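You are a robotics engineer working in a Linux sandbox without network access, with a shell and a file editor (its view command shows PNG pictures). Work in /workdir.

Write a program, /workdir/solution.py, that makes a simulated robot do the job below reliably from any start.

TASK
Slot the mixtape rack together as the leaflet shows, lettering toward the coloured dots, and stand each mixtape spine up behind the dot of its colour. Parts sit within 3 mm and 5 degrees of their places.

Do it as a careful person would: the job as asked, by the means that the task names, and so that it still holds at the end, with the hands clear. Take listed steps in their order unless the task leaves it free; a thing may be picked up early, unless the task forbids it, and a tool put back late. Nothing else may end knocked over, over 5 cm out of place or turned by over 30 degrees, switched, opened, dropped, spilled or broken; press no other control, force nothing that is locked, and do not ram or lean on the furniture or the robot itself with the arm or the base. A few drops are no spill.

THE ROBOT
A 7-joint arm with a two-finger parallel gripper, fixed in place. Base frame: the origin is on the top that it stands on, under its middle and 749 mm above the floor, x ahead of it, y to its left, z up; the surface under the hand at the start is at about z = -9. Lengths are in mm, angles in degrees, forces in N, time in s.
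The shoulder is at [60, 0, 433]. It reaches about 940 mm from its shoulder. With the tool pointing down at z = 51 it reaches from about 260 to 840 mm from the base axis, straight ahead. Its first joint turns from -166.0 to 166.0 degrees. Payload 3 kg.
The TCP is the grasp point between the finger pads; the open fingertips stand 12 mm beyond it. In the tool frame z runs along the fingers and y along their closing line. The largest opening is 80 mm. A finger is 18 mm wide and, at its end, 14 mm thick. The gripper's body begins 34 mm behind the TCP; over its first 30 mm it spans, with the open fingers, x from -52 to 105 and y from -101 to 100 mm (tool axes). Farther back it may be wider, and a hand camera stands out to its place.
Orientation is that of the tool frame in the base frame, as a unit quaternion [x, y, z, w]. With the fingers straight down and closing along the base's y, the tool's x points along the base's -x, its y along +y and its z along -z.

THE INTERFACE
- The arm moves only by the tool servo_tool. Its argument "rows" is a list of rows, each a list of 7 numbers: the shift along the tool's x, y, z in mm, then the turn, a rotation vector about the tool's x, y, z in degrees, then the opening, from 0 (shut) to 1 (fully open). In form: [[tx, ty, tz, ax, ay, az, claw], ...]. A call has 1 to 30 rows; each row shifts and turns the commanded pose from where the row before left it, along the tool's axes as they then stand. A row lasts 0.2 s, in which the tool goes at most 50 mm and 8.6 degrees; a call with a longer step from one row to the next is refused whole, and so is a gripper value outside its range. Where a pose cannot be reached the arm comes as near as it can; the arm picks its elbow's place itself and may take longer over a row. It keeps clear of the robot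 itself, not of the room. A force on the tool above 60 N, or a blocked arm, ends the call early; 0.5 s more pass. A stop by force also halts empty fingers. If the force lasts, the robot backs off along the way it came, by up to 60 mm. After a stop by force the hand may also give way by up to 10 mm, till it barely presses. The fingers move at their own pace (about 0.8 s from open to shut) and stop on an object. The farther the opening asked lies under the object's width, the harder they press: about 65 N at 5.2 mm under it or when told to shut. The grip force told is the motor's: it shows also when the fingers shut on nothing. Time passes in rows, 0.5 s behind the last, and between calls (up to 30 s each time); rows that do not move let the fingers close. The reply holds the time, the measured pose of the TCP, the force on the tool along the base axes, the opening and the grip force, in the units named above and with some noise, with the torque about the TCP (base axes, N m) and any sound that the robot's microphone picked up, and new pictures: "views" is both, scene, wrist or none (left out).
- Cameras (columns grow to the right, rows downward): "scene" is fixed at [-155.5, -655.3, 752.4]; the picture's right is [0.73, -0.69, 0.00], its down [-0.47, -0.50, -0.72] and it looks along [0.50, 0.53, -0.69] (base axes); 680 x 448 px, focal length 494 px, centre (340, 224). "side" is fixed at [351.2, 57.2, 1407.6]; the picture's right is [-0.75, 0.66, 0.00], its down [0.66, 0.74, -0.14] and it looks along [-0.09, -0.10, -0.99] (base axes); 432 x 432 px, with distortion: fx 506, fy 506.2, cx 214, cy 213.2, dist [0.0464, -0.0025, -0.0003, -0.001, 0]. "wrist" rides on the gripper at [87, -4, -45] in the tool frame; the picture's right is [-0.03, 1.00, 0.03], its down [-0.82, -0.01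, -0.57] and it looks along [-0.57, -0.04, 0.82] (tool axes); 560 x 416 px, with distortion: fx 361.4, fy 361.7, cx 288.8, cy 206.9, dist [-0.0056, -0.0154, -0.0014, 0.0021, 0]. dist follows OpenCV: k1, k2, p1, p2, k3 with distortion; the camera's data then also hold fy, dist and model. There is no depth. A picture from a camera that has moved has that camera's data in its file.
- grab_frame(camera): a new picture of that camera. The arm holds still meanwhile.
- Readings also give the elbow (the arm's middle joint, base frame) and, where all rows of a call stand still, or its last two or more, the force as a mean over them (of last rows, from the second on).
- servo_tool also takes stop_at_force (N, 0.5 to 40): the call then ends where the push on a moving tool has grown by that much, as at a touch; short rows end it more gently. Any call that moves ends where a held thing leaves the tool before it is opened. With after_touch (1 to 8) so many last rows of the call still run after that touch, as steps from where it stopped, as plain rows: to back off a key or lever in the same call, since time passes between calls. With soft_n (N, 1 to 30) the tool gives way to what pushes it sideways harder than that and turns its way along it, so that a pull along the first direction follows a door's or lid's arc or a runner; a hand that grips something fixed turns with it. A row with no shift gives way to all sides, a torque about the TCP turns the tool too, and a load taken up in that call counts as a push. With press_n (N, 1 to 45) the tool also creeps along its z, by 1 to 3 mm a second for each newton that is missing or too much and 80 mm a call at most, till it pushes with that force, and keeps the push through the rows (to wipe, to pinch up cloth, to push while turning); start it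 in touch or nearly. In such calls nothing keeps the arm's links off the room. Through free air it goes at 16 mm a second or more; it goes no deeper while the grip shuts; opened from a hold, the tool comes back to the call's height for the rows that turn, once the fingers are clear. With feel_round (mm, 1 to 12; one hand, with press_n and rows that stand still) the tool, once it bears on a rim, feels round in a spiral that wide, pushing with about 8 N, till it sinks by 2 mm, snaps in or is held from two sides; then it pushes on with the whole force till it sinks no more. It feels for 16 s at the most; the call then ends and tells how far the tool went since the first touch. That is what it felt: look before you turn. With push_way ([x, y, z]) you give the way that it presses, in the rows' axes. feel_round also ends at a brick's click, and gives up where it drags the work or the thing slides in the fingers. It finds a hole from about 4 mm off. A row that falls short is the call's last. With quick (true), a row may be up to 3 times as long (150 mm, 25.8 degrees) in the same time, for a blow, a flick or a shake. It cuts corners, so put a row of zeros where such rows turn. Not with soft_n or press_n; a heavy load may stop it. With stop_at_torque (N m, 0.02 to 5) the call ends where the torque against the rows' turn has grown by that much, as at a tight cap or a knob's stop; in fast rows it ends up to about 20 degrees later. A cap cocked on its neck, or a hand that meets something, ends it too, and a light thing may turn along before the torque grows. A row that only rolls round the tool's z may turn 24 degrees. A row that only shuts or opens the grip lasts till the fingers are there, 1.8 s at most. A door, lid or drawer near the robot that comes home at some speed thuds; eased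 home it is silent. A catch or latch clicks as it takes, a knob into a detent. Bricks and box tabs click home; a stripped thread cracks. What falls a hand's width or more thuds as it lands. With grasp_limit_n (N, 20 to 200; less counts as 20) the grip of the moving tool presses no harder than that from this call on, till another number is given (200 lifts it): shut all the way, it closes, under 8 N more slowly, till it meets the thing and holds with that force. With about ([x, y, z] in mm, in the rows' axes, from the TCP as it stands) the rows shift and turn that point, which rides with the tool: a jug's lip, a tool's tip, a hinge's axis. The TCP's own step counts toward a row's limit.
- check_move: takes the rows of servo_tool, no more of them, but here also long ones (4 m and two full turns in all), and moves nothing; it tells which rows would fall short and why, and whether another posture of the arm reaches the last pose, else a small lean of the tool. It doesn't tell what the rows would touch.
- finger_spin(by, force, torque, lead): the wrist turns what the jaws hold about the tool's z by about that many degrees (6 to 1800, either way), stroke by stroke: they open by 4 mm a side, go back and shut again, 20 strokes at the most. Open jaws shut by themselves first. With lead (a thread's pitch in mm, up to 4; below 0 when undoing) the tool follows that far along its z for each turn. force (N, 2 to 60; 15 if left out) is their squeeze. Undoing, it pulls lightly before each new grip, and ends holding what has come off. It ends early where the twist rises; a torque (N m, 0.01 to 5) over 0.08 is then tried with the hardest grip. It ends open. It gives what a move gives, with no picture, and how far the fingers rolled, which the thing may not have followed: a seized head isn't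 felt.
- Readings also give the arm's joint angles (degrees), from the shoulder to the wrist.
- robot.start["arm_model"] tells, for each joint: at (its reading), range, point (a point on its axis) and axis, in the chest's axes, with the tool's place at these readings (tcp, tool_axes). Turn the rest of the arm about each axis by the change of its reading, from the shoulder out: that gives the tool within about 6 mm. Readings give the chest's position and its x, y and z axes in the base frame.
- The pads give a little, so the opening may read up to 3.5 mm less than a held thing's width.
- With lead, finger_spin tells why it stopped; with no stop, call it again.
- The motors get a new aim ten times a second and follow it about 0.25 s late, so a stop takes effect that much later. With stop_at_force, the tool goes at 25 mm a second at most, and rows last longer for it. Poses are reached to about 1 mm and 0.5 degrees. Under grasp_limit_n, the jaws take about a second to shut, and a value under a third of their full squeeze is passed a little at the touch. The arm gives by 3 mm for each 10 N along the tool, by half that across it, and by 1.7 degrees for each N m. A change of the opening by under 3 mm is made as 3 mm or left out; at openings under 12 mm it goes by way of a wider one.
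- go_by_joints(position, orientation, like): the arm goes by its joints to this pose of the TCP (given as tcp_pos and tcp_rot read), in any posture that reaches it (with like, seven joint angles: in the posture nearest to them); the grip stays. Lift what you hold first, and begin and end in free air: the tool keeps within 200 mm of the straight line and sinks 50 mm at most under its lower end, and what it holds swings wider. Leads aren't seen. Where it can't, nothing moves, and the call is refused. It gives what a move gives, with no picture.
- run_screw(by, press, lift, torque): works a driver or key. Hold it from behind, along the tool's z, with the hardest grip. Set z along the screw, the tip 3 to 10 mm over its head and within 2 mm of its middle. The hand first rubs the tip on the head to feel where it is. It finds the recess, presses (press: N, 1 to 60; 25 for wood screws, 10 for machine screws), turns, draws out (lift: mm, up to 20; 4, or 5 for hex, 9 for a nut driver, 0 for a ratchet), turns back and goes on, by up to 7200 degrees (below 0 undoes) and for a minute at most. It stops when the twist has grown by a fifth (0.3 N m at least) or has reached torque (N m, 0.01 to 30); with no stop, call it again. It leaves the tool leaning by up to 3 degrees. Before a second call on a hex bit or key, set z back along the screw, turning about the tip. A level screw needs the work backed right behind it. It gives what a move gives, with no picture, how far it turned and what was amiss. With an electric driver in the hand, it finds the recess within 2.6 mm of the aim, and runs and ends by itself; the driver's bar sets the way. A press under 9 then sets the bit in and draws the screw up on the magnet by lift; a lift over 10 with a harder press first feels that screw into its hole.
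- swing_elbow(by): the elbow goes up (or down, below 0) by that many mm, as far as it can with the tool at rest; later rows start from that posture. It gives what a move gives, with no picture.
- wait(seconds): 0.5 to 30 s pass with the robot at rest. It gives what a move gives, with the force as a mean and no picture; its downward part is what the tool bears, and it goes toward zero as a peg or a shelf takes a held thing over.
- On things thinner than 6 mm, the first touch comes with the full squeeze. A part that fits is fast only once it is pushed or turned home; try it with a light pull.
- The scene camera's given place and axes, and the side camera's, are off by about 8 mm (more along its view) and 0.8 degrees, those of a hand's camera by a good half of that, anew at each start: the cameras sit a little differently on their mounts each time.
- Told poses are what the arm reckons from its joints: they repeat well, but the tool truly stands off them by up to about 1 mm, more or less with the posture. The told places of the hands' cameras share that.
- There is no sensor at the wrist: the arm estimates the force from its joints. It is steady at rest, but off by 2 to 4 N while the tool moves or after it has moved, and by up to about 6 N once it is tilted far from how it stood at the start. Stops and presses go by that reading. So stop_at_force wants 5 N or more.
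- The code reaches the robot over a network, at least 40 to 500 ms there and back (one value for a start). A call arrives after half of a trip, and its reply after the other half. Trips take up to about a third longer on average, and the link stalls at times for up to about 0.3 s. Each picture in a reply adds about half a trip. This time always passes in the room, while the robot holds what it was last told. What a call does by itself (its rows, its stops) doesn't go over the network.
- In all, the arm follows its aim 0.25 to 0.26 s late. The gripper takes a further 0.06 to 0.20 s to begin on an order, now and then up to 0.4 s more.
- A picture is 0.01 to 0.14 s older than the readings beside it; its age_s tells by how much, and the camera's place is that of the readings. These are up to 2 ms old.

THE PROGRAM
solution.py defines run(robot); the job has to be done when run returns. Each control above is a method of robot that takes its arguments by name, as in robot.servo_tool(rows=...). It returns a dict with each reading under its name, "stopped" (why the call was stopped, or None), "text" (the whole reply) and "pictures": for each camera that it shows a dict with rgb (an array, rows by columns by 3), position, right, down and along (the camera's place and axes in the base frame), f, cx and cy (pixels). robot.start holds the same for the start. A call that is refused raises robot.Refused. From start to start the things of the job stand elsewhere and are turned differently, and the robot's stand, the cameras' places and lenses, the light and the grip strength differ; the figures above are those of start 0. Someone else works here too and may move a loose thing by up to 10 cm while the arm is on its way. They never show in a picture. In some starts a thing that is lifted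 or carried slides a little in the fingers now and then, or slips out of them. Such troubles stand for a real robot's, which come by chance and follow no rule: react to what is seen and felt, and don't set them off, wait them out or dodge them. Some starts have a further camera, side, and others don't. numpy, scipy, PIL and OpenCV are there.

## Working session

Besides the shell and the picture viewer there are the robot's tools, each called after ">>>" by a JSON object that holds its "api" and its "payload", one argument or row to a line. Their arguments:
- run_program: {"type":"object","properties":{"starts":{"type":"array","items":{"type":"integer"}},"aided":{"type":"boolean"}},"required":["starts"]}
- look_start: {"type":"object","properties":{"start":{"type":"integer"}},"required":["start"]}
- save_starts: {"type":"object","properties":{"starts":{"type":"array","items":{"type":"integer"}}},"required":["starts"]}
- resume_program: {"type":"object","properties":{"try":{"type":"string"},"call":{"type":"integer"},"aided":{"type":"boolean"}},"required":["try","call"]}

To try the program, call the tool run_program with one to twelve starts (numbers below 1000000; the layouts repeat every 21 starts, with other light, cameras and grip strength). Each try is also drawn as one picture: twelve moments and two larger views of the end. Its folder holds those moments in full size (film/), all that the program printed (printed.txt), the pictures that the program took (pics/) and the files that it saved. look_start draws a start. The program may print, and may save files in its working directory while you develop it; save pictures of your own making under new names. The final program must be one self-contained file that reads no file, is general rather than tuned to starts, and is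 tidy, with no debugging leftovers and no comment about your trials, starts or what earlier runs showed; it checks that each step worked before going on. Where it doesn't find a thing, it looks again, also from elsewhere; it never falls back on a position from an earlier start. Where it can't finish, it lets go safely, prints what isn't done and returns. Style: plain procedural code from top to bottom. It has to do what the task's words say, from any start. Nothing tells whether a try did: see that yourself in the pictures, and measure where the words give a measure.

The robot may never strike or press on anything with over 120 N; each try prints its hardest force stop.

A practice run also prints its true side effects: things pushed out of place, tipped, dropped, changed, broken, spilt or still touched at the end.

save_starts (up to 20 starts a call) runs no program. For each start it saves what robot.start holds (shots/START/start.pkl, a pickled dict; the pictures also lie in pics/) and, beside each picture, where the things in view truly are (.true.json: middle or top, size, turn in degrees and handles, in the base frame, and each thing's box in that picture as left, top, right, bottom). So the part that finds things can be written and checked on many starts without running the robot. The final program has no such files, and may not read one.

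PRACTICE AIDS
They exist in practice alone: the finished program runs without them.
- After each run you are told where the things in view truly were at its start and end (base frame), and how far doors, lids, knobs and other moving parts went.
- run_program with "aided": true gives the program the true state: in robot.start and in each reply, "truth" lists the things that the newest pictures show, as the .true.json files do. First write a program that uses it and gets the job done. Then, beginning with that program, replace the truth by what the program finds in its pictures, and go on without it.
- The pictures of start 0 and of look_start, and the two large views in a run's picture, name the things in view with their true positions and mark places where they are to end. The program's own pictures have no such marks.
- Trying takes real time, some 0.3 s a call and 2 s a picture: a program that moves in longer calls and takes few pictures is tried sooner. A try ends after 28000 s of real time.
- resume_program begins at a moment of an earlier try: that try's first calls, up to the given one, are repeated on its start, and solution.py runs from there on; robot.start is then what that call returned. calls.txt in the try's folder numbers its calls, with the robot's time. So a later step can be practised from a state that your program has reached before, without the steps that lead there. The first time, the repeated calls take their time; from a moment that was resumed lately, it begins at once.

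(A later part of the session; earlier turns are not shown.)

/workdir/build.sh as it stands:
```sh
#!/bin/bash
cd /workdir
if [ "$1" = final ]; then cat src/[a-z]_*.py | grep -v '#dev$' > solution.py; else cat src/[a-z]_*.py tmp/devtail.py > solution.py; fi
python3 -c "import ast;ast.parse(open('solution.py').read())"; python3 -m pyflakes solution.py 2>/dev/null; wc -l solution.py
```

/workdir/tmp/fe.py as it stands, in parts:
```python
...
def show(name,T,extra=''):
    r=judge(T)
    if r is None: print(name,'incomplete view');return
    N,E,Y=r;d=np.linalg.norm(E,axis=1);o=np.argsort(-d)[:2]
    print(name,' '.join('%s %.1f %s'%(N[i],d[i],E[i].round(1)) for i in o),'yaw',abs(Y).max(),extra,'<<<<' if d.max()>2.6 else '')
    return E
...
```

>>> {"api": "run_program", "payload": {
  "starts": [149,150,151,152,153,154,155,156,157,158,159,160]
}}

```text
start 149: the program ran to its end; ended at 1023 s after 433 calls; force stops 0; side effects: none; picture: runs/050_start149/film.png
truly, at the start (base frame, mm): rack divider middle [406.0, 78.0, 33.0], turned 148.0 degrees; rack divider middle [382.0, 38.0, 33.0], turned 148.0 degrees; rack divider middle [357.0, -2.0, 33.0], turned 148.0 degrees; rack divider middle [332.0, -42.0, 33.0], turned 148.0 degrees; front rail middle [103.0, -170.0, 21.0], turned 58.0 degrees; rack sign middle [323.0, -305.0, 52.0], turned 58.0 degrees; red mixtape middle [77.0, -599.0, 37.0], turned 148.0 degrees; orange mixtape middle [-19.0, -475.0, 37.0], turned 149.0 degrees; yellow mixtape middle [116.0, -536.0, 37.0], turned 148.0 degrees; green mixtape middle [0.0, -443.0, 37.0], turned 148.0 degrees; teal mixtape middle [155.0, -473.0, 37.0], turned 148.0 degrees; blue mixtape middle [-39.0, -507.0, 37.0], turned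 148.0 degrees; purple mixtape middle [96.0, -568.0, 37.0], turned 148.0 degrees; pink mixtape middle [135.0, -504.0, 37.0], turned 148.0 degrees; white mixtape middle [20.0, -412.0, 37.0], turned 148.0 degrees; duster middle [-132.0, -682.0, 8.0], its own corners [[-170.0, -635.0, 5.0], [-208.0, -707.0, -6.0], [-29.0, -669.0, -6.0], [-36.0, -580.0, -4.0]], 32% lying open
truly, at the end (base frame, mm): rack divider middle [298.0, -97.0, 38.0], turned 148.0 degrees; rack divider middle [241.0, -191.0, 38.0], turned 149.0 degrees; rack divider middle [184.0, -284.0, 38.0], turned 149.0 degrees; rack divider middle [127.0, -377.0, 38.0], turned 149.0 degrees; front rail middle [162.0, -206.0, 50.0], turned 59.0 degrees; rack sign middle [263.0, -268.0, 81.0], turned -121.0 degrees; red mixtape middle [287.0, -114.0, 58.0], turned -32.0 degrees; orange mixtape middle [270.0, -144.0, 58.0], turned 149.0 degrees; yellow mixtape middle [251.0, -173.0, 58.0], turned -31.0 degrees; green mixtape middle [229.0, -208.0, 58.0], turned -31.0 degrees; teal mixtape middle [212.0, -237.0, 58.0], turned 149.0 degrees; blue mixtape middle [195.0, -267.0, 58.0], turned -32.0 degrees; purple mixtape middle [173.0, -302.0, 58.0], turned 148.0 degrees; pink mixtape middle [155.0, -331.0, 58.0], turned -32.0 degrees; white mixtape middle [137.0, -360.0, 58.0], turned 148.0 degrees; tape rack base middle [212.0, -237.0, 19.0], turned -122.0 degrees
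The rack is built and all mixtapes are in their places.

start 150: the program ran to its end; ended at 998 s after 440 calls; force stops 0; side effects: none; picture: runs/050_start150/film.png
truly, at the start (base frame, mm): rack divider middle [274.0, 209.0, 39.0], turned -175.0 degrees; rack divider middle [272.0, 162.0, 39.0], turned -175.0 degrees; rack divider middle [283.0, 115.0, 39.0], turned -175.0 degrees; rack divider middle [287.0, 68.0, 39.0], turned -174.0 degrees; front rail middle [180.0, -173.0, 26.0], turned 95.0 degrees; rack sign middle [438.0, -148.0, 58.0], turned 95.0 degrees; red mixtape middle [418.0, -533.0, 43.0], turned -175.0 degrees; orange mixtape middle [266.0, -491.0, 43.0], turned -174.0 degrees; yellow mixtape middle [411.0, -458.0, 43.0], turned -175.0 degrees; green mixtape middle [263.0, -454.0, 43.0], turned -175.0 degrees; teal mixtape middle [404.0, -384.0, 43.0], turned -175.0 degrees; blue mixtape middle [270.0, -528.0, 43.0], turned -175.0 degrees; purple mixtape middle [415.0, -495.0, 43.0], turned -175.0 degrees; pink mixtape middle [408.0, -421.0, 43.0], turned -175.0 degrees; white mixtape middle [259.0, -417.0, 43.0], turned -175.0 degrees; mixtape rack leaflet middle [585.0, -33.0, 125.0], turned -83.0 degrees
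truly, at the end (base frame, mm): rack divider middle [298.0, 5.0, 43.0], turned -175.0 degrees; rack divider middle [308.0, -104.0, 43.0], turned -175.0 degrees; rack divider middle [318.0, -214.0, 43.0], turned -175.0 degrees; rack divider middle [328.0, -323.0, 44.0], turned -175.0 degrees; front rail middle [253.0, -164.0, 56.0], turned 95.0 degrees; rack sign middle [372.0, -153.0, 87.0], turned -85.0 degrees; red mixtape middle [300.0, -15.0, 64.0], turned -175.0 degrees; orange mixtape middle [303.0, -50.0, 64.0], turned -174.0 degrees; yellow mixtape middle [306.0, -84.0, 64.0], turned 5.0 degrees; green mixtape middle [311.0, -125.0, 64.0], turned 5.0 degrees; teal mixtape middle [313.0, -159.0, 65.0], turned -175.0 degrees; blue mixtape middle [316.0, -193.0, 64.0], turned -175.0 degrees; purple mixtape middle [321.0, -234.0, 64.0], turned -176.0 degrees; pink mixtape middle [323.0, -268.0, 64.0], turned 5.0 degrees; white mixtape middle [326.0, -303.0, 64.0], turned -175.0 degrees; tape rack base middle [313.0, -159.0, 25.0], turned -85.0 degrees
The rack is built and all mixtapes are in their places.

start 151: the program ran to its end; ended at 1051 s after 453 calls; force stops 0; side effects: none; picture: runs/050_start151/film.png
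truly, at the start (base frame, mm): rack divider middle [238.0, -577.0, 31.0], turned -7.0 degrees; rack divider middle [244.0, -529.0, 31.0], turned -7.0 degrees; rack divider middle [250.0, -482.0, 31.0], turned -7.0 degrees; rack divider middle [256.0, -435.0, 31.0], turned -7.0 degrees; front rail middle [414.0, -220.0, 18.0], turned -106.0 degrees; rack sign middle [154.0, -188.0, 50.0], turned -97.0 degrees; red mixtape middle [257.0, 188.0, 35.0], turned -7.0 degrees; orange mixtape middle [398.0, 114.0, 35.0], turned -7.0 degrees; yellow mixtape middle [247.0, 113.0, 35.0], turned -7.0 degrees; green mixtape middle [393.0, 76.0, 35.0], turned -7.0 degrees; teal mixtape middle [238.0, 38.0, 35.0], turned 173.0 degrees; blue mixtape middle [402.0, 151.0, 35.0], turned -7.0 degrees; purple mixtape middle [252.0, 151.0, 35.0], turned -7.0 degrees; pink mixtape middle [252.0, 75.0, 35.0], turned -7.0 degrees; white mixtape middle [389.0, 39.0, 35.0], turned -7.0 degrees; tape rack base middle [284.0, -204.0, 17.0], turned 83.0 degrees
truly, at the end (base frame, mm): rack divider middle [263.0, -370.0, 36.0], turned -7.0 degrees; rack divider middle [277.0, -259.0, 36.0], turned -7.0 degrees; rack divider middle [291.0, -149.0, 36.0], turned -7.0 degrees; rack divider middle [305.0, -38.0, 36.0], turned -7.0 degrees; front rail middle [344.0, -212.0, 48.0], turned -97.0 degrees; rack sign middle [224.0, -196.0, 80.0], turned 83.0 degrees; red mixtape middle [266.0, -349.0, 56.0], turned -7.0 degrees; orange mixtape middle [270.0, -314.0, 56.0], turned -7.0 degrees; yellow mixtape middle [274.0, -280.0, 56.0], turned -7.0 degrees; green mixtape middle [280.0, -239.0, 57.0], turned 173.0 degrees; teal mixtape middle [285.0, -204.0, 57.0], turned 172.0 degrees; blue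 mixtape middle [287.0, -169.0, 56.0], turned -7.0 degrees; purple mixtape middle [293.0, -128.0, 57.0], turned -8.0 degrees; pink mixtape middle [298.0, -94.0, 57.0], turned -8.0 degrees; white mixtape middle [302.0, -59.0, 56.0], turned -7.0 degrees; tape rack base middle [284.0, -204.0, 17.0], turned 83.0 degrees
The rack is built and all mixtapes are in their places.

start 152: the program ran to its end; ended at 1226 s after 470 calls; force stops 0; side effects: wj swift foot tipped; wj swift collar tipped; wj swift knob tipped; picture: runs/050_start152/film.png
truly, at the start (base frame, mm): rack divider middle [420.0, 93.0, 35.0], turned 149.0 degrees; rack divider middle [395.0, 53.0, 35.0], turned 149.0 degrees; rack divider middle [371.0, 12.0, 35.0], turned 149.0 degrees; rack divider middle [346.0, -28.0, 35.0], turned 149.0 degrees; front rail middle [116.0, -159.0, 23.0], turned 59.0 degrees; rack sign middle [339.0, -293.0, 54.0], turned 59.0 degrees; red mixtape middle [94.0, -592.0, 39.0], turned 149.0 degrees; orange mixtape middle [-3.0, -468.0, 39.0], turned 149.0 degrees; yellow mixtape middle [133.0, -528.0, 39.0], turned 149.0 degrees; green mixtape middle [10.0, -433.0, 39.0], turned 149.0 degrees; teal mixtape middle [172.0, -464.0, 39.0], turned 149.0 degrees; blue mixtape middle [-23.0, -500.0, 39.0], turned 149.0 degrees; purple mixtape middle [114.0, -560.0, 39.0], turned 149.0 degrees; pink mixtape middle [152.0, -496.0, 39.0], turned 149.0 degrees; white mixtape middle [35.0, -404.0, 39.0], turned 149.0 degrees; tape rack base middle [228.0, -226.0, 21.0], turned -121.0 degrees
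truly, at the end (base frame, mm): rack divider middle [313.0, -84.0, 40.0], turned 149.0 degrees; rack divider middle [256.0, -179.0, 40.0], turned 149.0 degrees; rack divider middle [199.0, -274.0, 40.0], turned 150.0 degrees; rack divider middle [143.0, -369.0, 40.0], turned 150.0 degrees; front rail middle [176.0, -196.0, 52.0], turned 59.0 degrees; rack sign middle [280.0, -257.0, 84.0], turned -121.0 degrees; red mixtape middle [301.0, -101.0, 61.0], turned 150.0 degrees; orange mixtape middle [285.0, -132.0, 61.0], turned -31.0 degrees; yellow mixtape middle [267.0, -161.0, 61.0], turned -31.0 degrees; green mixtape middle [246.0, -197.0, 60.0], turned -30.0 degrees; teal mixtape middle [227.0, -226.0, 60.0], turned 150.0 degrees; blue mixtape middle [210.0, -256.0, 60.0], turned -31.0 degrees; purple mixtape middle [189.0, -292.0, 60.0], turned 149.0 degrees; pink mixtape middle [171.0, -321.0, 60.0], turned -31.0 degrees; white mixtape middle [153.0, -351.0, 60.0], turned 149.0 degrees; tape rack base middle [228.0, -226.0, 21.0], turned -121.0 degrees
the mixtape for dot 1: the arm was stopped on its way (the held thing left the tool; the commanded pose is now the measured one)
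The rack is built and all mixtapes are in their places.

start 153: the program ran to its end; ended at 1471 s after 652 calls; force stops 0; side effects: none; picture: runs/050_start153/film.png
truly, at the start (base frame, mm): rack divider middle [255.0, 250.0, 39.0], turned -170.0 degrees; rack divider middle [263.0, 204.0, 39.0], turned 11.0 degrees; rack divider middle [272.0, 158.0, 39.0], turned -170.0 degrees; rack divider middle [280.0, 112.0, 39.0], turned -170.0 degrees; front rail middle [194.0, -131.0, 27.0], turned 110.0 degrees; rack sign middle [447.0, -88.0, 58.0], turned 100.0 degrees; red mixtape middle [469.0, -466.0, 43.0], turned -170.0 degrees; orange mixtape middle [306.0, -440.0, 43.0], turned 11.0 degrees; yellow mixtape middle [446.0, -396.0, 43.0], turned -170.0 degrees; green mixtape middle [300.0, -404.0, 43.0], turned -170.0 degrees; teal mixtape middle [420.0, -325.0, 43.0], turned -170.0 degrees; blue mixtape middle [313.0, -476.0, 43.0], turned -170.0 degrees; purple mixtape middle [453.0, -432.0, 43.0], turned -170.0 degrees; pink mixtape middle [440.0, -359.0, 43.0], turned -170.0 degrees; white mixtape middle [293.0, -367.0, 43.0], turned 11.0 degrees; tape rack base middle [321.0, -111.0, 25.0], turned -80.0 degrees
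truly, at the end (base frame, mm): rack divider middle [291.0, 49.0, 44.0], turned -168.0 degrees; rack divider middle [314.0, -57.0, 44.0], turned 12.0 degrees; rack divider middle [336.0, -163.0, 44.0], turned -168.0 degrees; rack divider middle [359.0, -270.0, 44.0], turned -168.0 degrees; front rail middle [267.0, -122.0, 56.0], turned 102.0 degrees; rack sign middle [383.0, -98.0, 87.0], turned -78.0 degrees; red mixtape middle [295.0, 29.0, 64.0], turned -168.0 degrees; orange mixtape middle [303.0, -4.0, 64.0], turned -167.0 degrees; yellow mixtape middle [310.0, -37.0, 65.0], turned 12.0 degrees; green mixtape middle [318.0, -77.0, 64.0], turned -168.0 degrees; teal mixtape middle [326.0, -110.0, 64.0], turned -168.0 degrees; blue mixtape middle [333.0, -143.0, 64.0], turned 12.0 degrees; purple mixtape middle [341.0, -183.0, 65.0], turned -168.0 degrees; pink mixtape middle [348.0, -216.0, 64.0], turned 12.0 degrees; white mixtape middle [355.0, -250.0, 64.0], turned 12.0 degrees; tape rack base middle [325.0, -110.0, 25.0], turned -78.0 degrees
the sign: the fingers don't hold it
the mixtape for dot 4: the arm was stopped on its way (the held thing left the tool; the commanded pose is now the measured one)
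the mixtape for dot 4: the arm was stopped on its way (the held thing left the tool; the commanded pose is now the measured one)
The rack is built and all mixtapes are in their places.

start 154: the program ran to its end; ended at 907 s after 437 calls; force stops 0; side effects: wj swift foot tipped; wj swift collar tipped; picture: runs/050_start154/film.png
truly, at the start (base frame, mm): rack divider middle [345.0, 132.0, 36.0], turned 171.0 degrees; rack divider middle [346.0, 86.0, 36.0], turned 171.0 degrees; rack divider middle [331.0, 42.0, 36.0], turned 171.0 degrees; rack divider middle [324.0, -4.0, 36.0], turned 171.0 degrees; front rail middle [166.0, -204.0, 24.0], turned 81.0 degrees; rack sign middle [414.0, -243.0, 55.0], turned 81.0 degrees; red mixtape middle [304.0, -599.0, 40.0], turned 171.0 degrees; orange mixtape middle [171.0, -524.0, 40.0], turned 172.0 degrees; yellow mixtape middle [315.0, -528.0, 40.0], turned 171.0 degrees; green mixtape middle [177.0, -488.0, 40.0], turned 171.0 degrees; teal mixtape middle [326.0, -456.0, 40.0], turned 171.0 degrees; blue mixtape middle [165.0, -559.0, 40.0], turned 171.0 degrees; purple mixtape middle [309.0, -563.0, 40.0], turned 171.0 degrees; pink mixtape middle [320.0, -492.0, 40.0], turned -10.0 degrees; white mixtape middle [182.0, -452.0, 40.0], turned 171.0 degrees; tape rack base middle [290.0, -223.0, 23.0], turned -99.0 degrees
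truly, at the end (base frame, mm): rack divider middle [314.0, -65.0, 41.0], turned 171.0 degrees; rack divider middle [298.0, -171.0, 41.0], turned 171.0 degrees; rack divider middle [282.0, -276.0, 41.0], turned 171.0 degrees; rack divider middle [265.0, -381.0, 41.0], turned 171.0 degrees; front rail middle [233.0, -214.0, 53.0], turned 81.0 degrees; rack sign middle [347.0, -232.0, 83.0], turned -99.0 degrees; red mixtape middle [311.0, -85.0, 61.0], turned -8.0 degrees; orange mixtape middle [306.0, -118.0, 61.0], turned -8.0 degrees; yellow mixtape middle [301.0, -151.0, 60.0], turned -8.0 degrees; green mixtape middle [295.0, -190.0, 61.0], turned -10.0 degrees; teal mixtape middle [289.0, -223.0, 60.0], turned -9.0 degrees; blue mixtape middle [284.0, -256.0, 60.0], turned 171.0 degrees; purple mixtape middle [278.0, -296.0, 61.0], turned 170.0 degrees; pink mixtape middle [273.0, -328.0, 60.0], turned 171.0 degrees; white mixtape middle [269.0, -361.0, 60.0], turned 171.0 degrees; tape rack base middle [290.0, -223.0, 23.0], turned -99.0 degrees
The rack is built and all mixtapes are in their places.

start 155: the program ran to its end; ended at 1031 s after 477 calls; force stops 0; side effects: none; picture: runs/050_start155/film.png
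truly, at the start (base frame, mm): rack divider middle [330.0, 103.0, 36.0], turned 167.0 degrees; rack divider middle [320.0, 58.0, 36.0], turned 167.0 degrees; rack divider middle [310.0, 13.0, 36.0], turned 167.0 degrees; rack divider middle [300.0, -33.0, 36.0], turned 167.0 degrees; front rail middle [126.0, -225.0, 23.0], turned 77.0 degrees; rack sign middle [375.0, -281.0, 54.0], turned 77.0 degrees; red mixtape middle [239.0, -634.0, 40.0], turned 167.0 degrees; orange mixtape middle [109.0, -549.0, 40.0], turned 167.0 degrees; yellow mixtape middle [255.0, -563.0, 40.0], turned 167.0 degrees; green mixtape middle [118.0, -513.0, 40.0], turned 167.0 degrees; teal mixtape middle [271.0, -491.0, 40.0], turned 167.0 degrees; blue mixtape middle [101.0, -585.0, 40.0], turned 167.0 degrees; purple mixtape middle [247.0, -599.0, 40.0], turned 167.0 degrees; pink mixtape middle [263.0, -527.0, 40.0], turned 167.0 degrees; white mixtape middle [126.0, -477.0, 40.0], turned 167.0 degrees; tape rack base middle [250.0, -253.0, 22.0], turned -103.0 degrees
truly, at the end (base frame, mm): rack divider middle [286.0, -95.0, 40.0], turned 167.0 degrees; rack divider middle [262.0, -201.0, 40.0], turned 167.0 degrees; rack divider middle [239.0, -306.0, 40.0], turned 167.0 degrees; rack divider middle [215.0, -411.0, 40.0], turned 167.0 degrees; front rail middle [193.0, -240.0, 52.0], turned 77.0 degrees; rack sign middle [308.0, -266.0, 83.0], turned -103.0 degrees; red mixtape middle [282.0, -115.0, 61.0], turned 168.0 degrees; orange mixtape middle [274.0, -148.0, 61.0], turned -13.0 degrees; yellow mixtape middle [267.0, -181.0, 60.0], turned -13.0 degrees; green mixtape middle [259.0, -221.0, 61.0], turned -13.0 degrees; teal mixtape middle [250.0, -253.0, 60.0],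 turned -12.0 degrees; blue mixtape middle [243.0, -286.0, 61.0], turned 168.0 degrees; purple mixtape middle [235.0, -326.0, 61.0], turned 167.0 degrees; pink mixtape middle [227.0, -359.0, 61.0], turned -13.0 degrees; white mixtape middle [219.0, -392.0, 60.0], turned 167.0 degrees; tape rack base middle [251.0, -253.0, 22.0], turned -103.0 degrees
The rack is built and all mixtapes are in their places.

start 156: the program ran to its end; ended at 1047 s after 437 calls; force stops 0; side effects: none; picture: runs/050_start156/film.png
truly, at the start (base frame, mm): rack divider middle [274.0, 185.0, 35.0], turned -168.0 degrees; rack divider middle [284.0, 139.0, 35.0], turned -168.0 degrees; rack divider middle [294.0, 92.0, 35.0], turned -168.0 degrees; rack divider middle [304.0, 45.0, 35.0], turned -168.0 degrees; front rail middle [225.0, -211.0, 22.0], turned 102.0 degrees; rack sign middle [482.0, -156.0, 54.0], turned 102.0 degrees; red mixtape middle [508.0, -546.0, 39.0], turned -168.0 degrees; orange mixtape middle [350.0, -522.0, 39.0], turned -168.0 degrees; yellow mixtape middle [492.0, -472.0, 39.0], turned -168.0 degrees; green mixtape middle [333.0, -487.0, 39.0], turned -168.0 degrees; teal mixtape middle [476.0, -398.0, 39.0], turned -168.0 degrees; blue mixtape middle [358.0, -559.0, 39.0], turned -168.0 degrees; purple mixtape middle [500.0, -509.0, 39.0], turned -168.0 degrees; pink mixtape middle [484.0, -435.0, 39.0], turned -168.0 degrees; white mixtape middle [334.0, -448.0, 39.0], turned -168.0 degrees; tape rack base middle [353.0, -183.0, 21.0], turned -78.0 degrees
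truly, at the end (base frame, mm): rack divider middle [318.0, -21.0, 40.0], turned -168.0 degrees; rack divider middle [342.0, -129.0, 40.0], turned -168.0 degrees; rack divider middle [365.0, -238.0, 40.0], turned -168.0 degrees; rack divider middle [389.0, -348.0, 40.0], turned -168.0 degrees; front rail middle [294.0, -197.0, 53.0], turned 102.0 degrees; rack sign middle [413.0, -172.0, 84.0], turned -78.0 degrees; red mixtape middle [323.0, -40.0, 61.0], turned 12.0 degrees; orange mixtape middle [330.0, -74.0, 61.0], turned 12.0 degrees; yellow mixtape middle [338.0, -108.0, 61.0], turned -168.0 degrees; green mixtape middle [346.0, -149.0, 60.0], turned -168.0 degrees; teal mixtape middle [352.0, -184.0, 61.0], turned 13.0 degrees; blue mixtape middle [361.0, -218.0, 61.0], turned -168.0 degrees; purple mixtape middle [370.0, -259.0, 61.0], turned -168.0 degrees; pink mixtape middle [377.0, -292.0, 61.0], turned 12.0 degrees; white mixtape middle [384.0, -327.0, 61.0], turned -168.0 degrees; tape rack base middle [353.0, -184.0, 21.0], turned -78.0 degrees
The rack is built and all mixtapes are in their places.

start 157: the program ran to its end; ended at 915 s after 430 calls; force stops 0; side effects: none; picture: runs/050_start157/film.png
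truly, at the start (base frame, mm): rack divider middle [276.0, -619.0, 36.0], turned -3.0 degrees; rack divider middle [278.0, -572.0, 36.0], turned -3.0 degrees; rack divider middle [287.0, -526.0, 36.0], turned -3.0 degrees; rack divider middle [284.0, -478.0, 36.0], turned -3.0 degrees; front rail middle [427.0, -256.0, 23.0], turned -93.0 degrees; rack sign middle [168.0, -241.0, 55.0], turned -93.0 degrees; red mixtape middle [247.0, 136.0, 40.0], turned -3.0 degrees; orange mixtape middle [391.0, 72.0, 40.0], turned -3.0 degrees; yellow mixtape middle [242.0, 62.0, 40.0], turned -4.0 degrees; green mixtape middle [388.0, 34.0, 40.0], turned -3.0 degrees; teal mixtape middle [238.0, -13.0, 40.0], turned -3.0 degrees; blue mixtape middle [393.0, 109.0, 40.0], turned -3.0 degrees; purple mixtape middle [245.0, 99.0, 40.0], turned -3.0 degrees; pink mixtape middle [240.0, 25.0, 40.0], turned -3.0 degrees; white mixtape middle [386.0, -3.0, 40.0], turned -3.0 degrees; tape rack base middle [298.0, -249.0, 22.0], turned 87.0 degrees
truly, at the end (base frame, mm): rack divider middle [288.0, -413.0, 41.0], turned -4.0 degrees; rack divider middle [295.0, -303.0, 41.0], turned -4.0 degrees; rack divider middle [301.0, -194.0, 41.0], turned -3.0 degrees; rack divider middle [308.0, -84.0, 41.0], turned -4.0 degrees; front rail middle [358.0, -252.0, 53.0], turned -93.0 degrees; rack sign middle [238.0, -245.0, 84.0], turned 87.0 degrees; red mixtape middle [289.0, -393.0, 61.0], turned -3.0 degrees; orange mixtape middle [291.0, -358.0, 61.0], turned 176.0 degrees; yellow mixtape middle [294.0, -324.0, 61.0], turned -4.0 degrees; green mixtape middle [296.0, -283.0, 61.0], turned -4.0 degrees; teal mixtape middle [299.0, -249.0, 61.0], turned -3.0 degrees; blue mixtape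 middle [300.0, -214.0, 61.0], turned 177.0 degrees; purple mixtape middle [303.0, -173.0, 61.0], turned -4.0 degrees; pink mixtape middle [304.0, -139.0, 61.0], turned -4.0 degrees; white mixtape middle [306.0, -104.0, 61.0], turned -4.0 degrees; tape rack base middle [298.0, -248.0, 22.0], turned 86.0 degrees
The rack is built and all mixtapes are in their places.

start 158: the program ran to its end; ended at 1183 s after 587 calls; force stops 0; side effects: none; picture: runs/050_start158/film.png
truly, at the start (base frame, mm): rack divider middle [317.0, -56.0, 39.0], turned 173.0 degrees; rack divider middle [312.0, -102.0, 39.0], turned 173.0 degrees; rack divider middle [306.0, -148.0, 39.0], turned 173.0 degrees; rack divider middle [306.0, -195.0, 39.0], turned 173.0 degrees; front rail middle [145.0, -408.0, 27.0], turned -89.0 degrees; rack sign middle [399.0, -435.0, 58.0], turned 83.0 degrees; red mixtape middle [298.0, -801.0, 43.0], turned 173.0 degrees; orange mixtape middle [160.0, -728.0, 43.0], turned 173.0 degrees; yellow mixtape middle [307.0, -728.0, 43.0], turned 173.0 degrees; green mixtape middle [165.0, -691.0, 43.0], turned 173.0 degrees; teal mixtape middle [316.0, -655.0, 43.0], turned 173.0 degrees; blue mixtape middle [156.0, -764.0, 43.0], turned 173.0 degrees; purple mixtape middle [302.0, -764.0, 43.0], turned 173.0 degrees; pink mixtape middle [311.0, -691.0, 43.0], turned 173.0 degrees; white mixtape middle [169.0, -655.0, 43.0], turned 173.0 degrees; tape rack base middle [272.0, -419.0, 25.0], turned -97.0 degrees
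truly, at the end (base frame, mm): rack divider middle [292.0, -258.0, 44.0], turned 173.0 degrees; rack divider middle [279.0, -365.0, 44.0], turned 173.0 degrees; rack divider middle [265.0, -473.0, 44.0], turned 173.0 degrees; rack divider middle [252.0, -580.0, 44.0], turned 173.0 degrees; front rail middle [214.0, -412.0, 56.0], turned -97.0 degrees; rack sign middle [331.0, -426.0, 87.0], turned -97.0 degrees; red mixtape middle [289.0, -278.0, 64.0], turned -7.0 degrees; orange mixtape middle [285.0, -311.0, 64.0], turned 173.0 degrees; yellow mixtape middle [282.0, -345.0, 64.0], turned 173.0 degrees; green mixtape middle [277.0, -385.0, 64.0], turned 172.0 degrees; teal mixtape middle [272.0, -419.0, 63.0], turned -7.0 degrees; blue mixtape middle [269.0, -453.0, 63.0], turned 173.0 degrees; purple mixtape middle [262.0, -493.0, 64.0], turned 172.0 degrees; pink mixtape middle [260.0, -527.0, 64.0], turned -7.0 degrees; white mixtape middle [254.0, -560.0, 63.0], turned 173.0 degrees; tape rack base middle [272.0, -419.0, 25.0], turned -97.0 degrees
the mixtape for dot 1: the fingers did not get round it
the mixtape for dot 1: the fingers don't hold it
the mixtape for dot 1: the fingers did not get round it
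the mixtape for dot 1: the fingers did not get round it
the mixtape for dot 1: the fingers did not get round it
The rack is built and all mixtapes are in their places.

start 159: the program ran to its end; ended at 1099 s after 489 calls; force stops 0; side effects: wj swift foot tipped; wj swift collar tipped; wj swift knob tipped; picture: runs/050_start159/film.png
truly, at the start (base frame, mm): rack divider middle [284.0, 188.0, 32.0], turned -175.0 degrees; rack divider middle [287.0, 144.0, 32.0], turned -175.0 degrees; rack divider middle [291.0, 99.0, 32.0], turned -176.0 degrees; rack divider middle [295.0, 54.0, 32.0], turned -175.0 degrees; front rail middle [189.0, -174.0, 20.0], turned 95.0 degrees; rack sign middle [435.0, -154.0, 50.0], turned 94.0 degrees; red mixtape middle [411.0, -520.0, 36.0], turned -175.0 degrees; orange mixtape middle [267.0, -478.0, 36.0], turned -175.0 degrees; yellow mixtape middle [405.0, -449.0, 36.0], turned -175.0 degrees; green mixtape middle [264.0, -442.0, 36.0], turned -174.0 degrees; teal mixtape middle [400.0, -378.0, 36.0], turned 4.0 degrees; blue mixtape middle [270.0, -513.0, 36.0], turned -175.0 degrees; purple mixtape middle [408.0, -484.0, 36.0], turned -175.0 degrees; pink mixtape middle [403.0, -413.0, 36.0], turned -175.0 degrees; white mixtape middle [261.0, -407.0, 36.0], turned -175.0 degrees; tape rack base middle [312.0, -164.0, 19.0], turned -85.0 degrees
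truly, at the end (base frame, mm): rack divider middle [302.0, -6.0, 37.0], turned -176.0 degrees; rack divider middle [310.0, -110.0, 37.0], turned -176.0 degrees; rack divider middle [317.0, -215.0, 37.0], turned -176.0 degrees; rack divider middle [325.0, -319.0, 37.0], turned -176.0 degrees; front rail middle [257.0, -167.0, 48.0], turned 94.0 degrees; rack sign middle [370.0, -159.0, 78.0], turned -86.0 degrees; red mixtape middle [304.0, -25.0, 57.0], turned -175.0 degrees; orange mixtape middle [306.0, -58.0, 56.0], turned 5.0 degrees; yellow mixtape middle [308.0, -91.0, 56.0], turned 4.0 degrees; green mixtape middle [311.0, -130.0, 56.0], turned 3.0 degrees; teal mixtape middle [314.0, -162.0, 56.0], turned -176.0 degrees; blue mixtape middle [316.0, -195.0, 56.0], turned -176.0 degrees; purple mixtape middle [319.0, -234.0, 56.0], turned -177.0 degrees; pink mixtape middle [321.0, -266.0, 56.0], turned 4.0 degrees; white mixtape middle [323.0, -299.0, 56.0], turned -176.0 degrees; tape rack base middle [313.0, -163.0, 19.0], turned -86.0 degrees
the mixtape for dot 5: the fingers don't hold it
The rack is built and all mixtapes are in their places.

start 160: the program ran to its end; ended at 1026 s after 435 calls; force stops 0; side effects: none; picture: runs/050_start160/film.png
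truly, at the start (base frame, mm): rack divider middle [272.0, -175.0, 35.0], turned -51.0 degrees; rack divider middle [309.0, -149.0, 35.0], turned -51.0 degrees; rack divider middle [344.0, -120.0, 35.0], turned -51.0 degrees; rack divider middle [380.0, -92.0, 35.0], turned -51.0 degrees; front rail middle [629.0, -49.0, 23.0], turned -141.0 degrees; rack sign middle [472.0, 144.0, 54.0], turned -141.0 degrees; red mixtape middle [789.0, 333.0, 39.0], turned -51.0 degrees; orange mixtape middle [837.0, 189.0, 39.0], turned -51.0 degrees; yellow mixtape middle [734.0, 288.0, 39.0], turned -51.0 degrees; green mixtape middle [809.0, 167.0, 39.0], turned -51.0 degrees; teal mixtape middle [678.0, 243.0, 39.0], turned -51.0 degrees; blue mixtape middle [864.0, 212.0, 39.0], turned -51.0 degrees; purple mixtape middle [765.0, 306.0, 39.0], turned 128.0 degrees; pink mixtape middle [706.0, 265.0, 39.0], turned -51.0 degrees; white mixtape middle [781.0, 144.0, 39.0], turned -51.0 degrees; tape rack base middle [550.0, 48.0, 22.0], turned 39.0 degrees
truly, at the end (base frame, mm): rack divider middle [427.0, -52.0, 40.0], turned -51.0 degrees; rack divider middle [509.0, 15.0, 40.0], turned -51.0 degrees; rack divider middle [591.0, 81.0, 40.0], turned -51.0 degrees; rack divider middle [673.0, 147.0, 40.0], turned -51.0 degrees; front rail middle [586.0, 3.0, 52.0], turned -141.0 degrees; rack sign middle [514.0, 92.0, 82.0], turned 39.0 degrees; red mixtape middle [443.0, -39.0, 60.0], turned 130.0 degrees; orange mixtape middle [468.0, -18.0, 60.0], turned -51.0 degrees; yellow mixtape middle [494.0, 3.0, 60.0], turned -51.0 degrees; green mixtape middle [525.0, 27.0, 60.0], turned -52.0 degrees; teal mixtape middle [550.0, 48.0, 60.0], turned 128.0 degrees; blue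 mixtape middle [576.0, 69.0, 60.0], turned 129.0 degrees; purple mixtape middle [607.0, 93.0, 59.0], turned 128.0 degrees; pink mixtape middle [632.0, 114.0, 60.0], turned 129.0 degrees; white mixtape middle [658.0, 135.0, 59.0], turned -51.0 degrees; tape rack base middle [550.0, 48.0, 22.0], turned 39.0 degrees
The rack is built and all mixtapes are in their places.
```

```bash
cd /workdir && cat > tmp/e50.dat <<'E'
149: 298 -97 38 148;241 -191 38 149;184 -284 38 149;127 -377 38 149;162 -206 50 59;263 -268 81 -121;287 -114 58 -32;270 -144 58 149;251 -173 58 -31;229 -208 58 -31;212 -237 58 149;195 -267 58 -32;173 -302 58 148;155 -331 58 -32;137 -360 58 148;212 -237 19 -122
150: 298 5 43 -175;308 -104 43 -175;318 -214 43 -175;328 -323 44 -175;253 -164 56 95;372 -153 87 -85;300 -15 64 -175;303 -50 64 -174;306 -84 64 5;311 -125 64 5;313 -159 65 -175;316 -193 64 -175;321 -234 64 -176;323 -268 64 5;326 -303 64 -175;313 -159 25 -85
151: 263 -370 36 -7;277 -259 36 -7;291 -149 36 -7;305 -38 36 -7;344 -212 48 -97;224 -196 80 83;266 -349 56 -7;270 -314 56 -7;274 -280 56 -7;280 -239 57 173;285 -204 57 172;287 -169 56 -7;293 -128 57 -8;298 -94 57 -8;302 -59 56 -7;284 -204 17 83
152: 313 -84 40 149;256 -179 40 149;199 -274 40 150;143 -369 40 150;176 -196 52 59;280 -257 84 -121;301 -101 61 150;285 -132 61 -31;267 -161 61 -31;246 -197 60 -30;227 -226 60 150;210 -256 60 -31;189 -292 60 149;171 -321 60 -31;153 -351 60 149;228 -226 21 -121
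153: 291 49 44 -168;314 -57 44 12;336 -163 44 -168;359 -270 44 -168;267 -122 56 102;383 -98 87 -78;295 29 64 -168;303 -4 64 -167;310 -37 65 12;318 -77 64 -168;326 -110 64 -168;333 -143 64 12;341 -183 65 -168;348 -216 64 12;355 -250 64 12;325 -110 25 -78
154: 314 -65 41 171;298 -171 41 171;282 -276 41 171;265 -381 41 171;233 -214 53 81;347 -232 83 -99;311 -85 61 -8;306 -118 61 -8;301 -151 60 -8;295 -190 61 -10;289 -223 60 -9;284 -256 60 171;278 -296 61 170;273 -328 60 171;269 -361 60 171;290 -223 23 -99
155: 286 -95 40 167;262 -201 40 167;239 -306 40 167;215 -411 40 167;193 -240 52 77;308 -266 83 -103;282 -115 61 168;274 -148 61 -13;267 -181 60 -13;259 -221 61 -13;250 -253 60 -12;243 -286 61 168;235 -326 61 167;227 -359 61 -13;219 -392 60 167;251 -253 22 -103
156: 318 -21 40 -168;342 -129 40 -168;365 -238 40 -168;389 -348 40 -168;294 -197 53 102;413 -172 84 -78;323 -40 61 12;330 -74 61 12;338 -108 61 -168;346 -149 60 -168;352 -184 61 13;361 -218 61 -168;370 -259 61 -168;377 -292 61 12;384 -327 61 -168;353 -184 21 -78
157: 288 -413 41 -4;295 -303 41 -4;301 -194 41 -3;308 -84 41 -4;358 -252 53 -93;238 -245 84 87;289 -393 61 -3;291 -358 61 176;294 -324 61 -4;296 -283 61 -4;299 -249 61 -3;300 -214 61 177;303 -173 61 -4;304 -139 61 -4;306 -104 61 -4;298 -248 22 86
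158: 292 -258 44 173;279 -365 44 173;265 -473 44 173;252 -580 44 173;214 -412 56 -97;331 -426 87 -97;289 -278 64 -7;285 -311 64 173;282 -345 64 173;277 -385 64 172;272 -419 63 -7;269 -453 63 173;262 -493 64 172;260 -527 64 -7;254 -560 63 173;272 -419 25 -97
159: 302 -6 37 -176;310 -110 37 -176;317 -215 37 -176;325 -319 37 -176;257 -167 48 94;370 -159 78 -86;304 -25 57 -175;306 -58 56 5;308 -91 56 4;311 -130 56 3;314 -162 56 -176;316 -195 56 -176;319 -234 56 -177;321 -266 56 4;323 -299 56 -176;313 -163 19 -86
160: 427 -52 40 -51;509 15 40 -51;591 81 40 -51;673 147 40 -51;586 3 52 -141;514 92 82 39;443 -39 60 130;468 -18 60 -51;494 3 60 -51;525 27 60 -52;550 48 60 128;576 69 60 129;607 93 59 128;632 114 60 129;658 135 59 -51;550 48 22 39
E
cat > tmp/fd.py <<'E'
import sys;sys.path.insert(0,'tmp');import fe
N=['rack divider']*4+['front rail','rack sign']+[c+' mixtape' for c in fe.COL]+['tape rack base']
for l in open(sys.argv[1]):
    n,r=l.split(':');V=[list(map(float,x.split())) for x in r.split(';')]
    fe.show(n,[dict(name=a,centre=v[:3],yaw=v[3]) for a,v in zip(N,V)])
E
python3 tmp/fd.py tmp/e50.dat
```

```text
149 green 1.0 [-0.9 -0.5  0. ] blue 0.9 [ 0.8 -0.4  0. ] yaw 1.0  
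150 teal 1.9 [ 0.  -0.   1.9] purple 1.5 [1.1 0.1 0.9] yaw 1.0  
151 blue 1.5 [ 1.4 -0.3 -0.4] teal 1.2 [-1.  -0.1  0.6] yaw 1.0  
152 red 1.6 [-1.4 -0.1  0.8] orange 1.2 [ 0.8 -0.4  0.8] yaw 1.0  
153 yellow 1.2 [ 0.5 -0.1  1.1] purple 1.2 [0.5 0.2 1.1] yaw 1.0  
154 teal 1.0 [-0.9 -0.  -0.5] purple 0.9 [-0.6 -0.6  0.5] yaw 1.0  
155 green 1.7 [ 1.  -0.5  1.3] purple 1.4 [ 0.6 -0.3  1.3] yaw 1.0  
156 yellow 1.5 [1.1 0.7 0.6] teal 1.4 [-1.3  0.2  0.6] yaw 1.0  
157 teal 1.2 [-1.   0.6 -0.1] red 0.9 [ 0.3  0.9 -0.1] yaw 1.0  
158 pink 1.5 [ 1.4 -0.4  0.2] blue 1.5 [ 1.2 -0.3 -0.8] yaw 1.0  
159 red 1.3 [0.7 0.7 0.9] pink 1.1 [ 0.2  1.1 -0.1] yaw 1.0  
160 yellow 1.1 [ 0.3 -0.8  0.7] blue 0.9 [ 0.1 -0.6  0.7] yaw 1.0  
```

View /workdir/runs/050_start158/film.png

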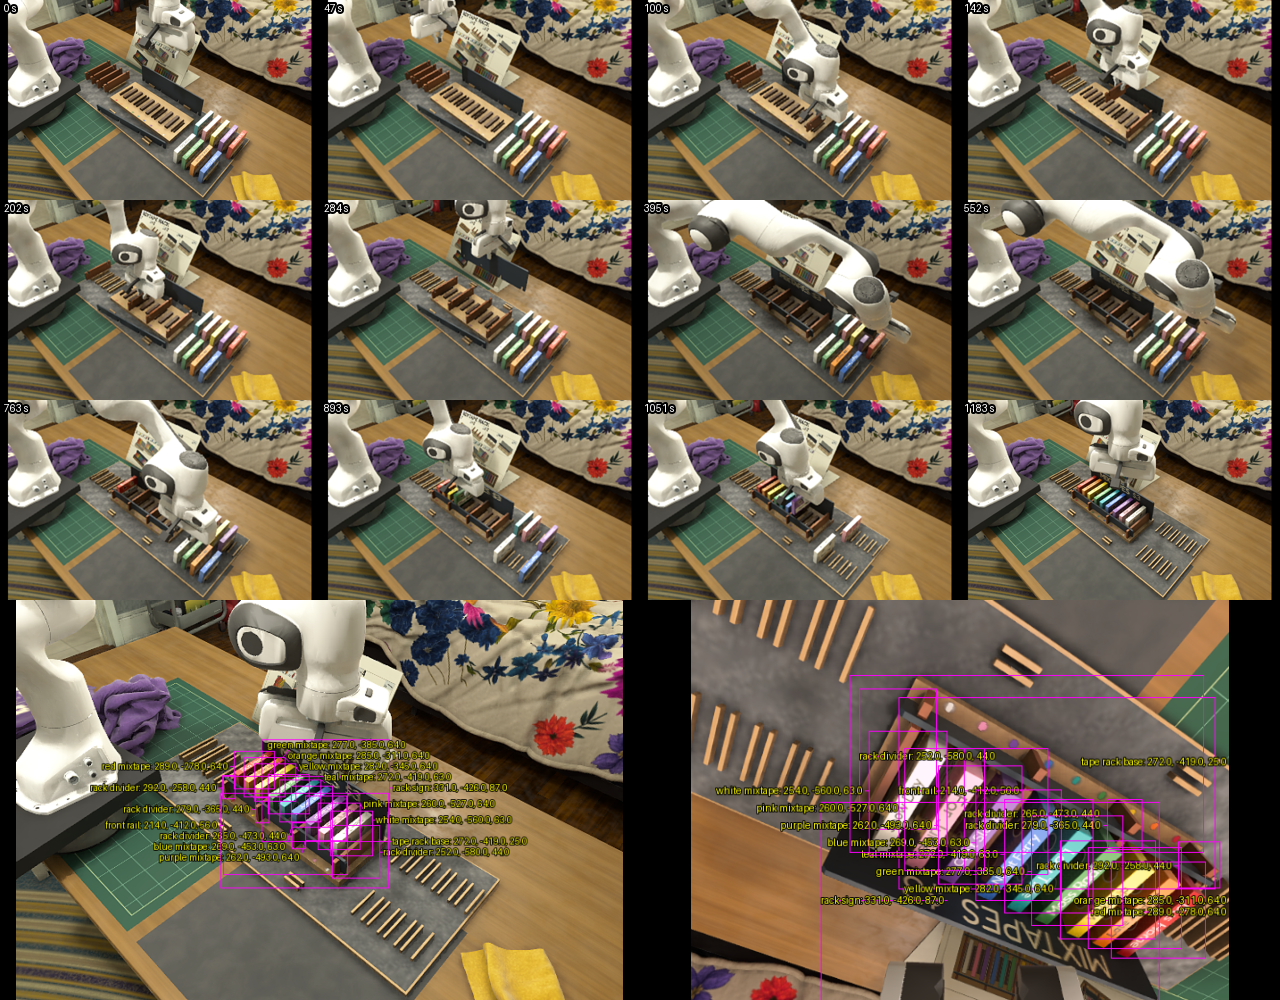

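```bash
cd /workdir && cmp solution.py tmp/final_050.py && ./build.sh && grep -H "missed\|  short" runs/0{29,3,4}*/log.txt | cut -c1-200 | head -40
```

```text
2139 solution.py
runs/029_start54/log.txt:  missed [-3.3 -0.9 -18.6 -0.1 0.0 -0.0] 30.8 [-1.6, 1.2, -1.1]
runs/029_start54/log.txt:  missed [-2.5 -0.5 -18.6 -0.2 0.2 -0.2] 30.8 [-0.8, 1.6, -1.0]
runs/029_start54/log.txt:  missed [-2.4 0.2 -19.1 -0.3 0.0 -0.1] 30.8 [-1.0, 1.1, 0.5]
runs/029_start54/log.txt:  missed [-3.0 -1.1 -18.8 0.3 0.2 -0.2] 30.8 [-1.9, 0.3, -0.9]
runs/029_start54/log.txt:  missed [-3.3 1.5 -18.8 0.2 0.0 -0.1] 30.8 [-1.2, 0.9, -0.5]
runs/029_start54/log.txt:  missed [3.3 -0.8 -18.8 0.2 -0.3 -0.1] 30.8 [-1.2, 2.0, 1.4]
runs/029_start54/log.txt:  missed [3.3 -0.1 -18.6 0.0 -0.1 0.2] 30.8 [-1.5, 1.6, -0.1]
runs/029_start54/log.txt:  missed [-3.7 1.4 -18.2 0.2 0.0 -0.2] 30.8 [-1.2, 0.4, 0.3]
runs/029_start63/log.txt:  missed [-0.8 -0.0 -6.4 -0.0 0.2 0.1] 72.0 [-1.7, 1.6, 1.5]
runs/029_start63/log.txt:  missed [-1.1 -0.3 -6.5 0.1 0.1 -0.1] 72.0 [-1.9, 1.3, 0.4]
runs/029_start63/log.txt:  missed [0.3 0.2 -6.6 0.3 0.1 0.0] 72.0 [-0.6, 1.3, 1.9]
runs/029_start63/log.txt:  missed [-0.9 -0.7 -6.5 -0.0 0.2 0.0] 72.0 [-1.6, 1.5, 2.4]
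runs/029_start63/log.txt:  missed [-1.8 -0.6 -6.4 0.1 -0.0 -0.1] 72.0 [-2.1, 1.6, 1.8]
runs/029_start63/log.txt:  missed [-1.0 -0.2 -6.5 0.1 0.1 0.1] 72.0 [-1.0, 1.0, 3.0]
runs/029_start63/log.txt:  missed [-1.1 -0.5 -6.3 0.1 0.2 0.0] 72.0 [-2.9, 1.9, 2.5]
runs/029_start63/log.txt:  missed [0.3 -1.0 -6.6 0.1 0.2 -0.1] 72.0 [-0.5, 2.0, 0.8]
runs/031_start72/log.txt:  missed [2.8 -0.2 -17.9 -0.0 0.1 0.1] 31.9 [3.0, 2.9, 0.8]
runs/033_start90/log.txt:  missed [-0.4 -0.9 -27.5 -0.4 0.2 0.0] 35.5 [0.6, -0.3, 0.0]
runs/033_start90/log.txt:  missed [9.1 -0.3 -30.8 0.1 -0.0 -0.3] 31.5 [0.2, 1.6, 0.0]
runs/033_start90/log.txt:  missed [-8.2 1.2 -31.2 0.2 -0.2 0.1] 31.5 [0.8, 0.7, 0.1]
runs/033_start90/log.txt:  missed [-0.1 0.6 -27.3 0.1 0.3 -0.0] 35.5 [0.2, 0.2, 0.6]
runs/033_start90/log.txt:  missed [0.4 0.5 -27.5 -0.2 0.3 -0.2] 35.5 [1.3, -0.1, 0.4]
runs/033_start90/log.txt:  missed [6.6 -0.8 -26.7 -0.2 -0.0 -0.0] 35.5 [1.1, 1.2, -0.5]
runs/033_start90/log.txt:  missed [-6.9 -0.6 -26.1 0.2 0.1 -0.1] 35.5 [0.4, 1.7, 0.1]
runs/033_start95/log.txt:  missed [10.3 1.0 -18.8 -0.2 0.0 -0.0] 26.9 [0.0, 0.1, -0.3]
runs/033_start95/log.txt:  missed [0.7 -2.3 -23.1 0.0 -0.1 0.0] 24.9 [-0.2, 1.8, -0.9]
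runs/034_start101/log.txt:  short time_s: 354.0 tcp_pos: [330.0, 225.9, 38.4] tcp_rot: [0.951, 0.28, -0.126, 0.034] force: [0.6, 0.4, 3.2] wrist_torque: [-0.05, 0.07, 0.14] gripper_width: 57.8 gripper
runs/034_start102/log.txt:  short time_s: 330.5 tcp_pos: [330.1, 43.1, 35.5] tcp_rot: [0.081, 0.962, 0.019, -0.259] force: [-0.7, 0.0, 0.0] wrist_torque: [-0.02, -0.04, 0.07] gripper_width: 60.7 gripp
runs/034_start104/log.txt:  short time_s: 2662.0 tcp_pos: [375.0, -26.6, 88.6] tcp_rot: [0.972, -0.176, -0.14, 0.06] force: [-0.7, 0.2, -0.9] wrist_torque: [-0.02, -0.13, 0.04] gripper_width: 20.2 gri
runs/034_start104/log.txt:  missed [-2.8 0.2 -14.2 -0.0 0.1 0.4] 19.9 [0.1, 0.6, 0.1]
runs/034_start105/log.txt:  short time_s: 1324.6 tcp_pos: [304.3, -434.4, 83.8] tcp_rot: [0.097, 0.984, -0.149, -0.016] force: [-0.9, 0.9, 0.9] wrist_torque: [0.06, -0.45, 0.23] gripper_width: 24.2 gr
runs/034_start105/log.txt:  missed [-0.6 -0.6 -16.6 -0.2 -0.1 0.2] 24.2 [-0.4, 0.2, 0.4]
runs/034_start107/log.txt:  short time_s: 345.4 tcp_pos: [371.7, 167.5, 15.8] tcp_rot: [0.222, 0.962, -0.121, 0.104] force: [0.6, -2.1, 3.1] wrist_torque: [0.14, 0.1, 0.21] gripper_width: 62.9 gripper
runs/034_start107/log.txt:  short time_s: 490.4 tcp_pos: [340.8, 235.6, 12.0] tcp_rot: [0.267, 0.964, 0.007, 0.002] force: [-1.8, 0.6, 3.8] wrist_torque: [-0.03, -0.36, 0.2] gripper_width: 58.7 grippe
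runs/034_start107/log.txt:  missed [-0.0 0.8 -4.9 -0.1 -0.1 -0.3] 58.7 [-0.8, -1.8, 6.8]
runs/034_start107/log.txt:  short time_s: 554.5 tcp_pos: [376.7, 204.1, 15.2] tcp_rot: [0.26, 0.966, 0.005, 0.003] force: [-0.8, -2.0, 3.4] wrist_torque: [0.31, -0.12, 0.16] gripper_width: 70.7 grippe
runs/034_start107/log.txt:  missed [-0.4 0.9 -7.0 -0.2 0.0 0.1] 70.8 [1.3, 0.0, 4.5]
runs/034_start107/log.txt:  short time_s: 615.8 tcp_pos: [363.5, 205.5, 14.4] tcp_rot: [0.254, 0.967, 0.004, 0.003] force: [-1.7, -0.1, 4.0] wrist_torque: [0.15, -0.21, 0.19] gripper_width: 67.8 gripp
runs/034_start107/log.txt:  missed [-0.1 0.5 -6.4 -0.1 -0.1 -0.1] 67.8 [-0.4, -1.0, 5.5]
runs/034_start107/log.txt:  short time_s: 682.4 tcp_pos: [418.0, 179.3, 11.0] tcp_rot: [0.967, -0.256, 0.0, -0.007] force: [-1.7, -1.4, 3.3] wrist_torque: [0.29, -0.28, 0.2] gripper_width: 58.7 grippe
```

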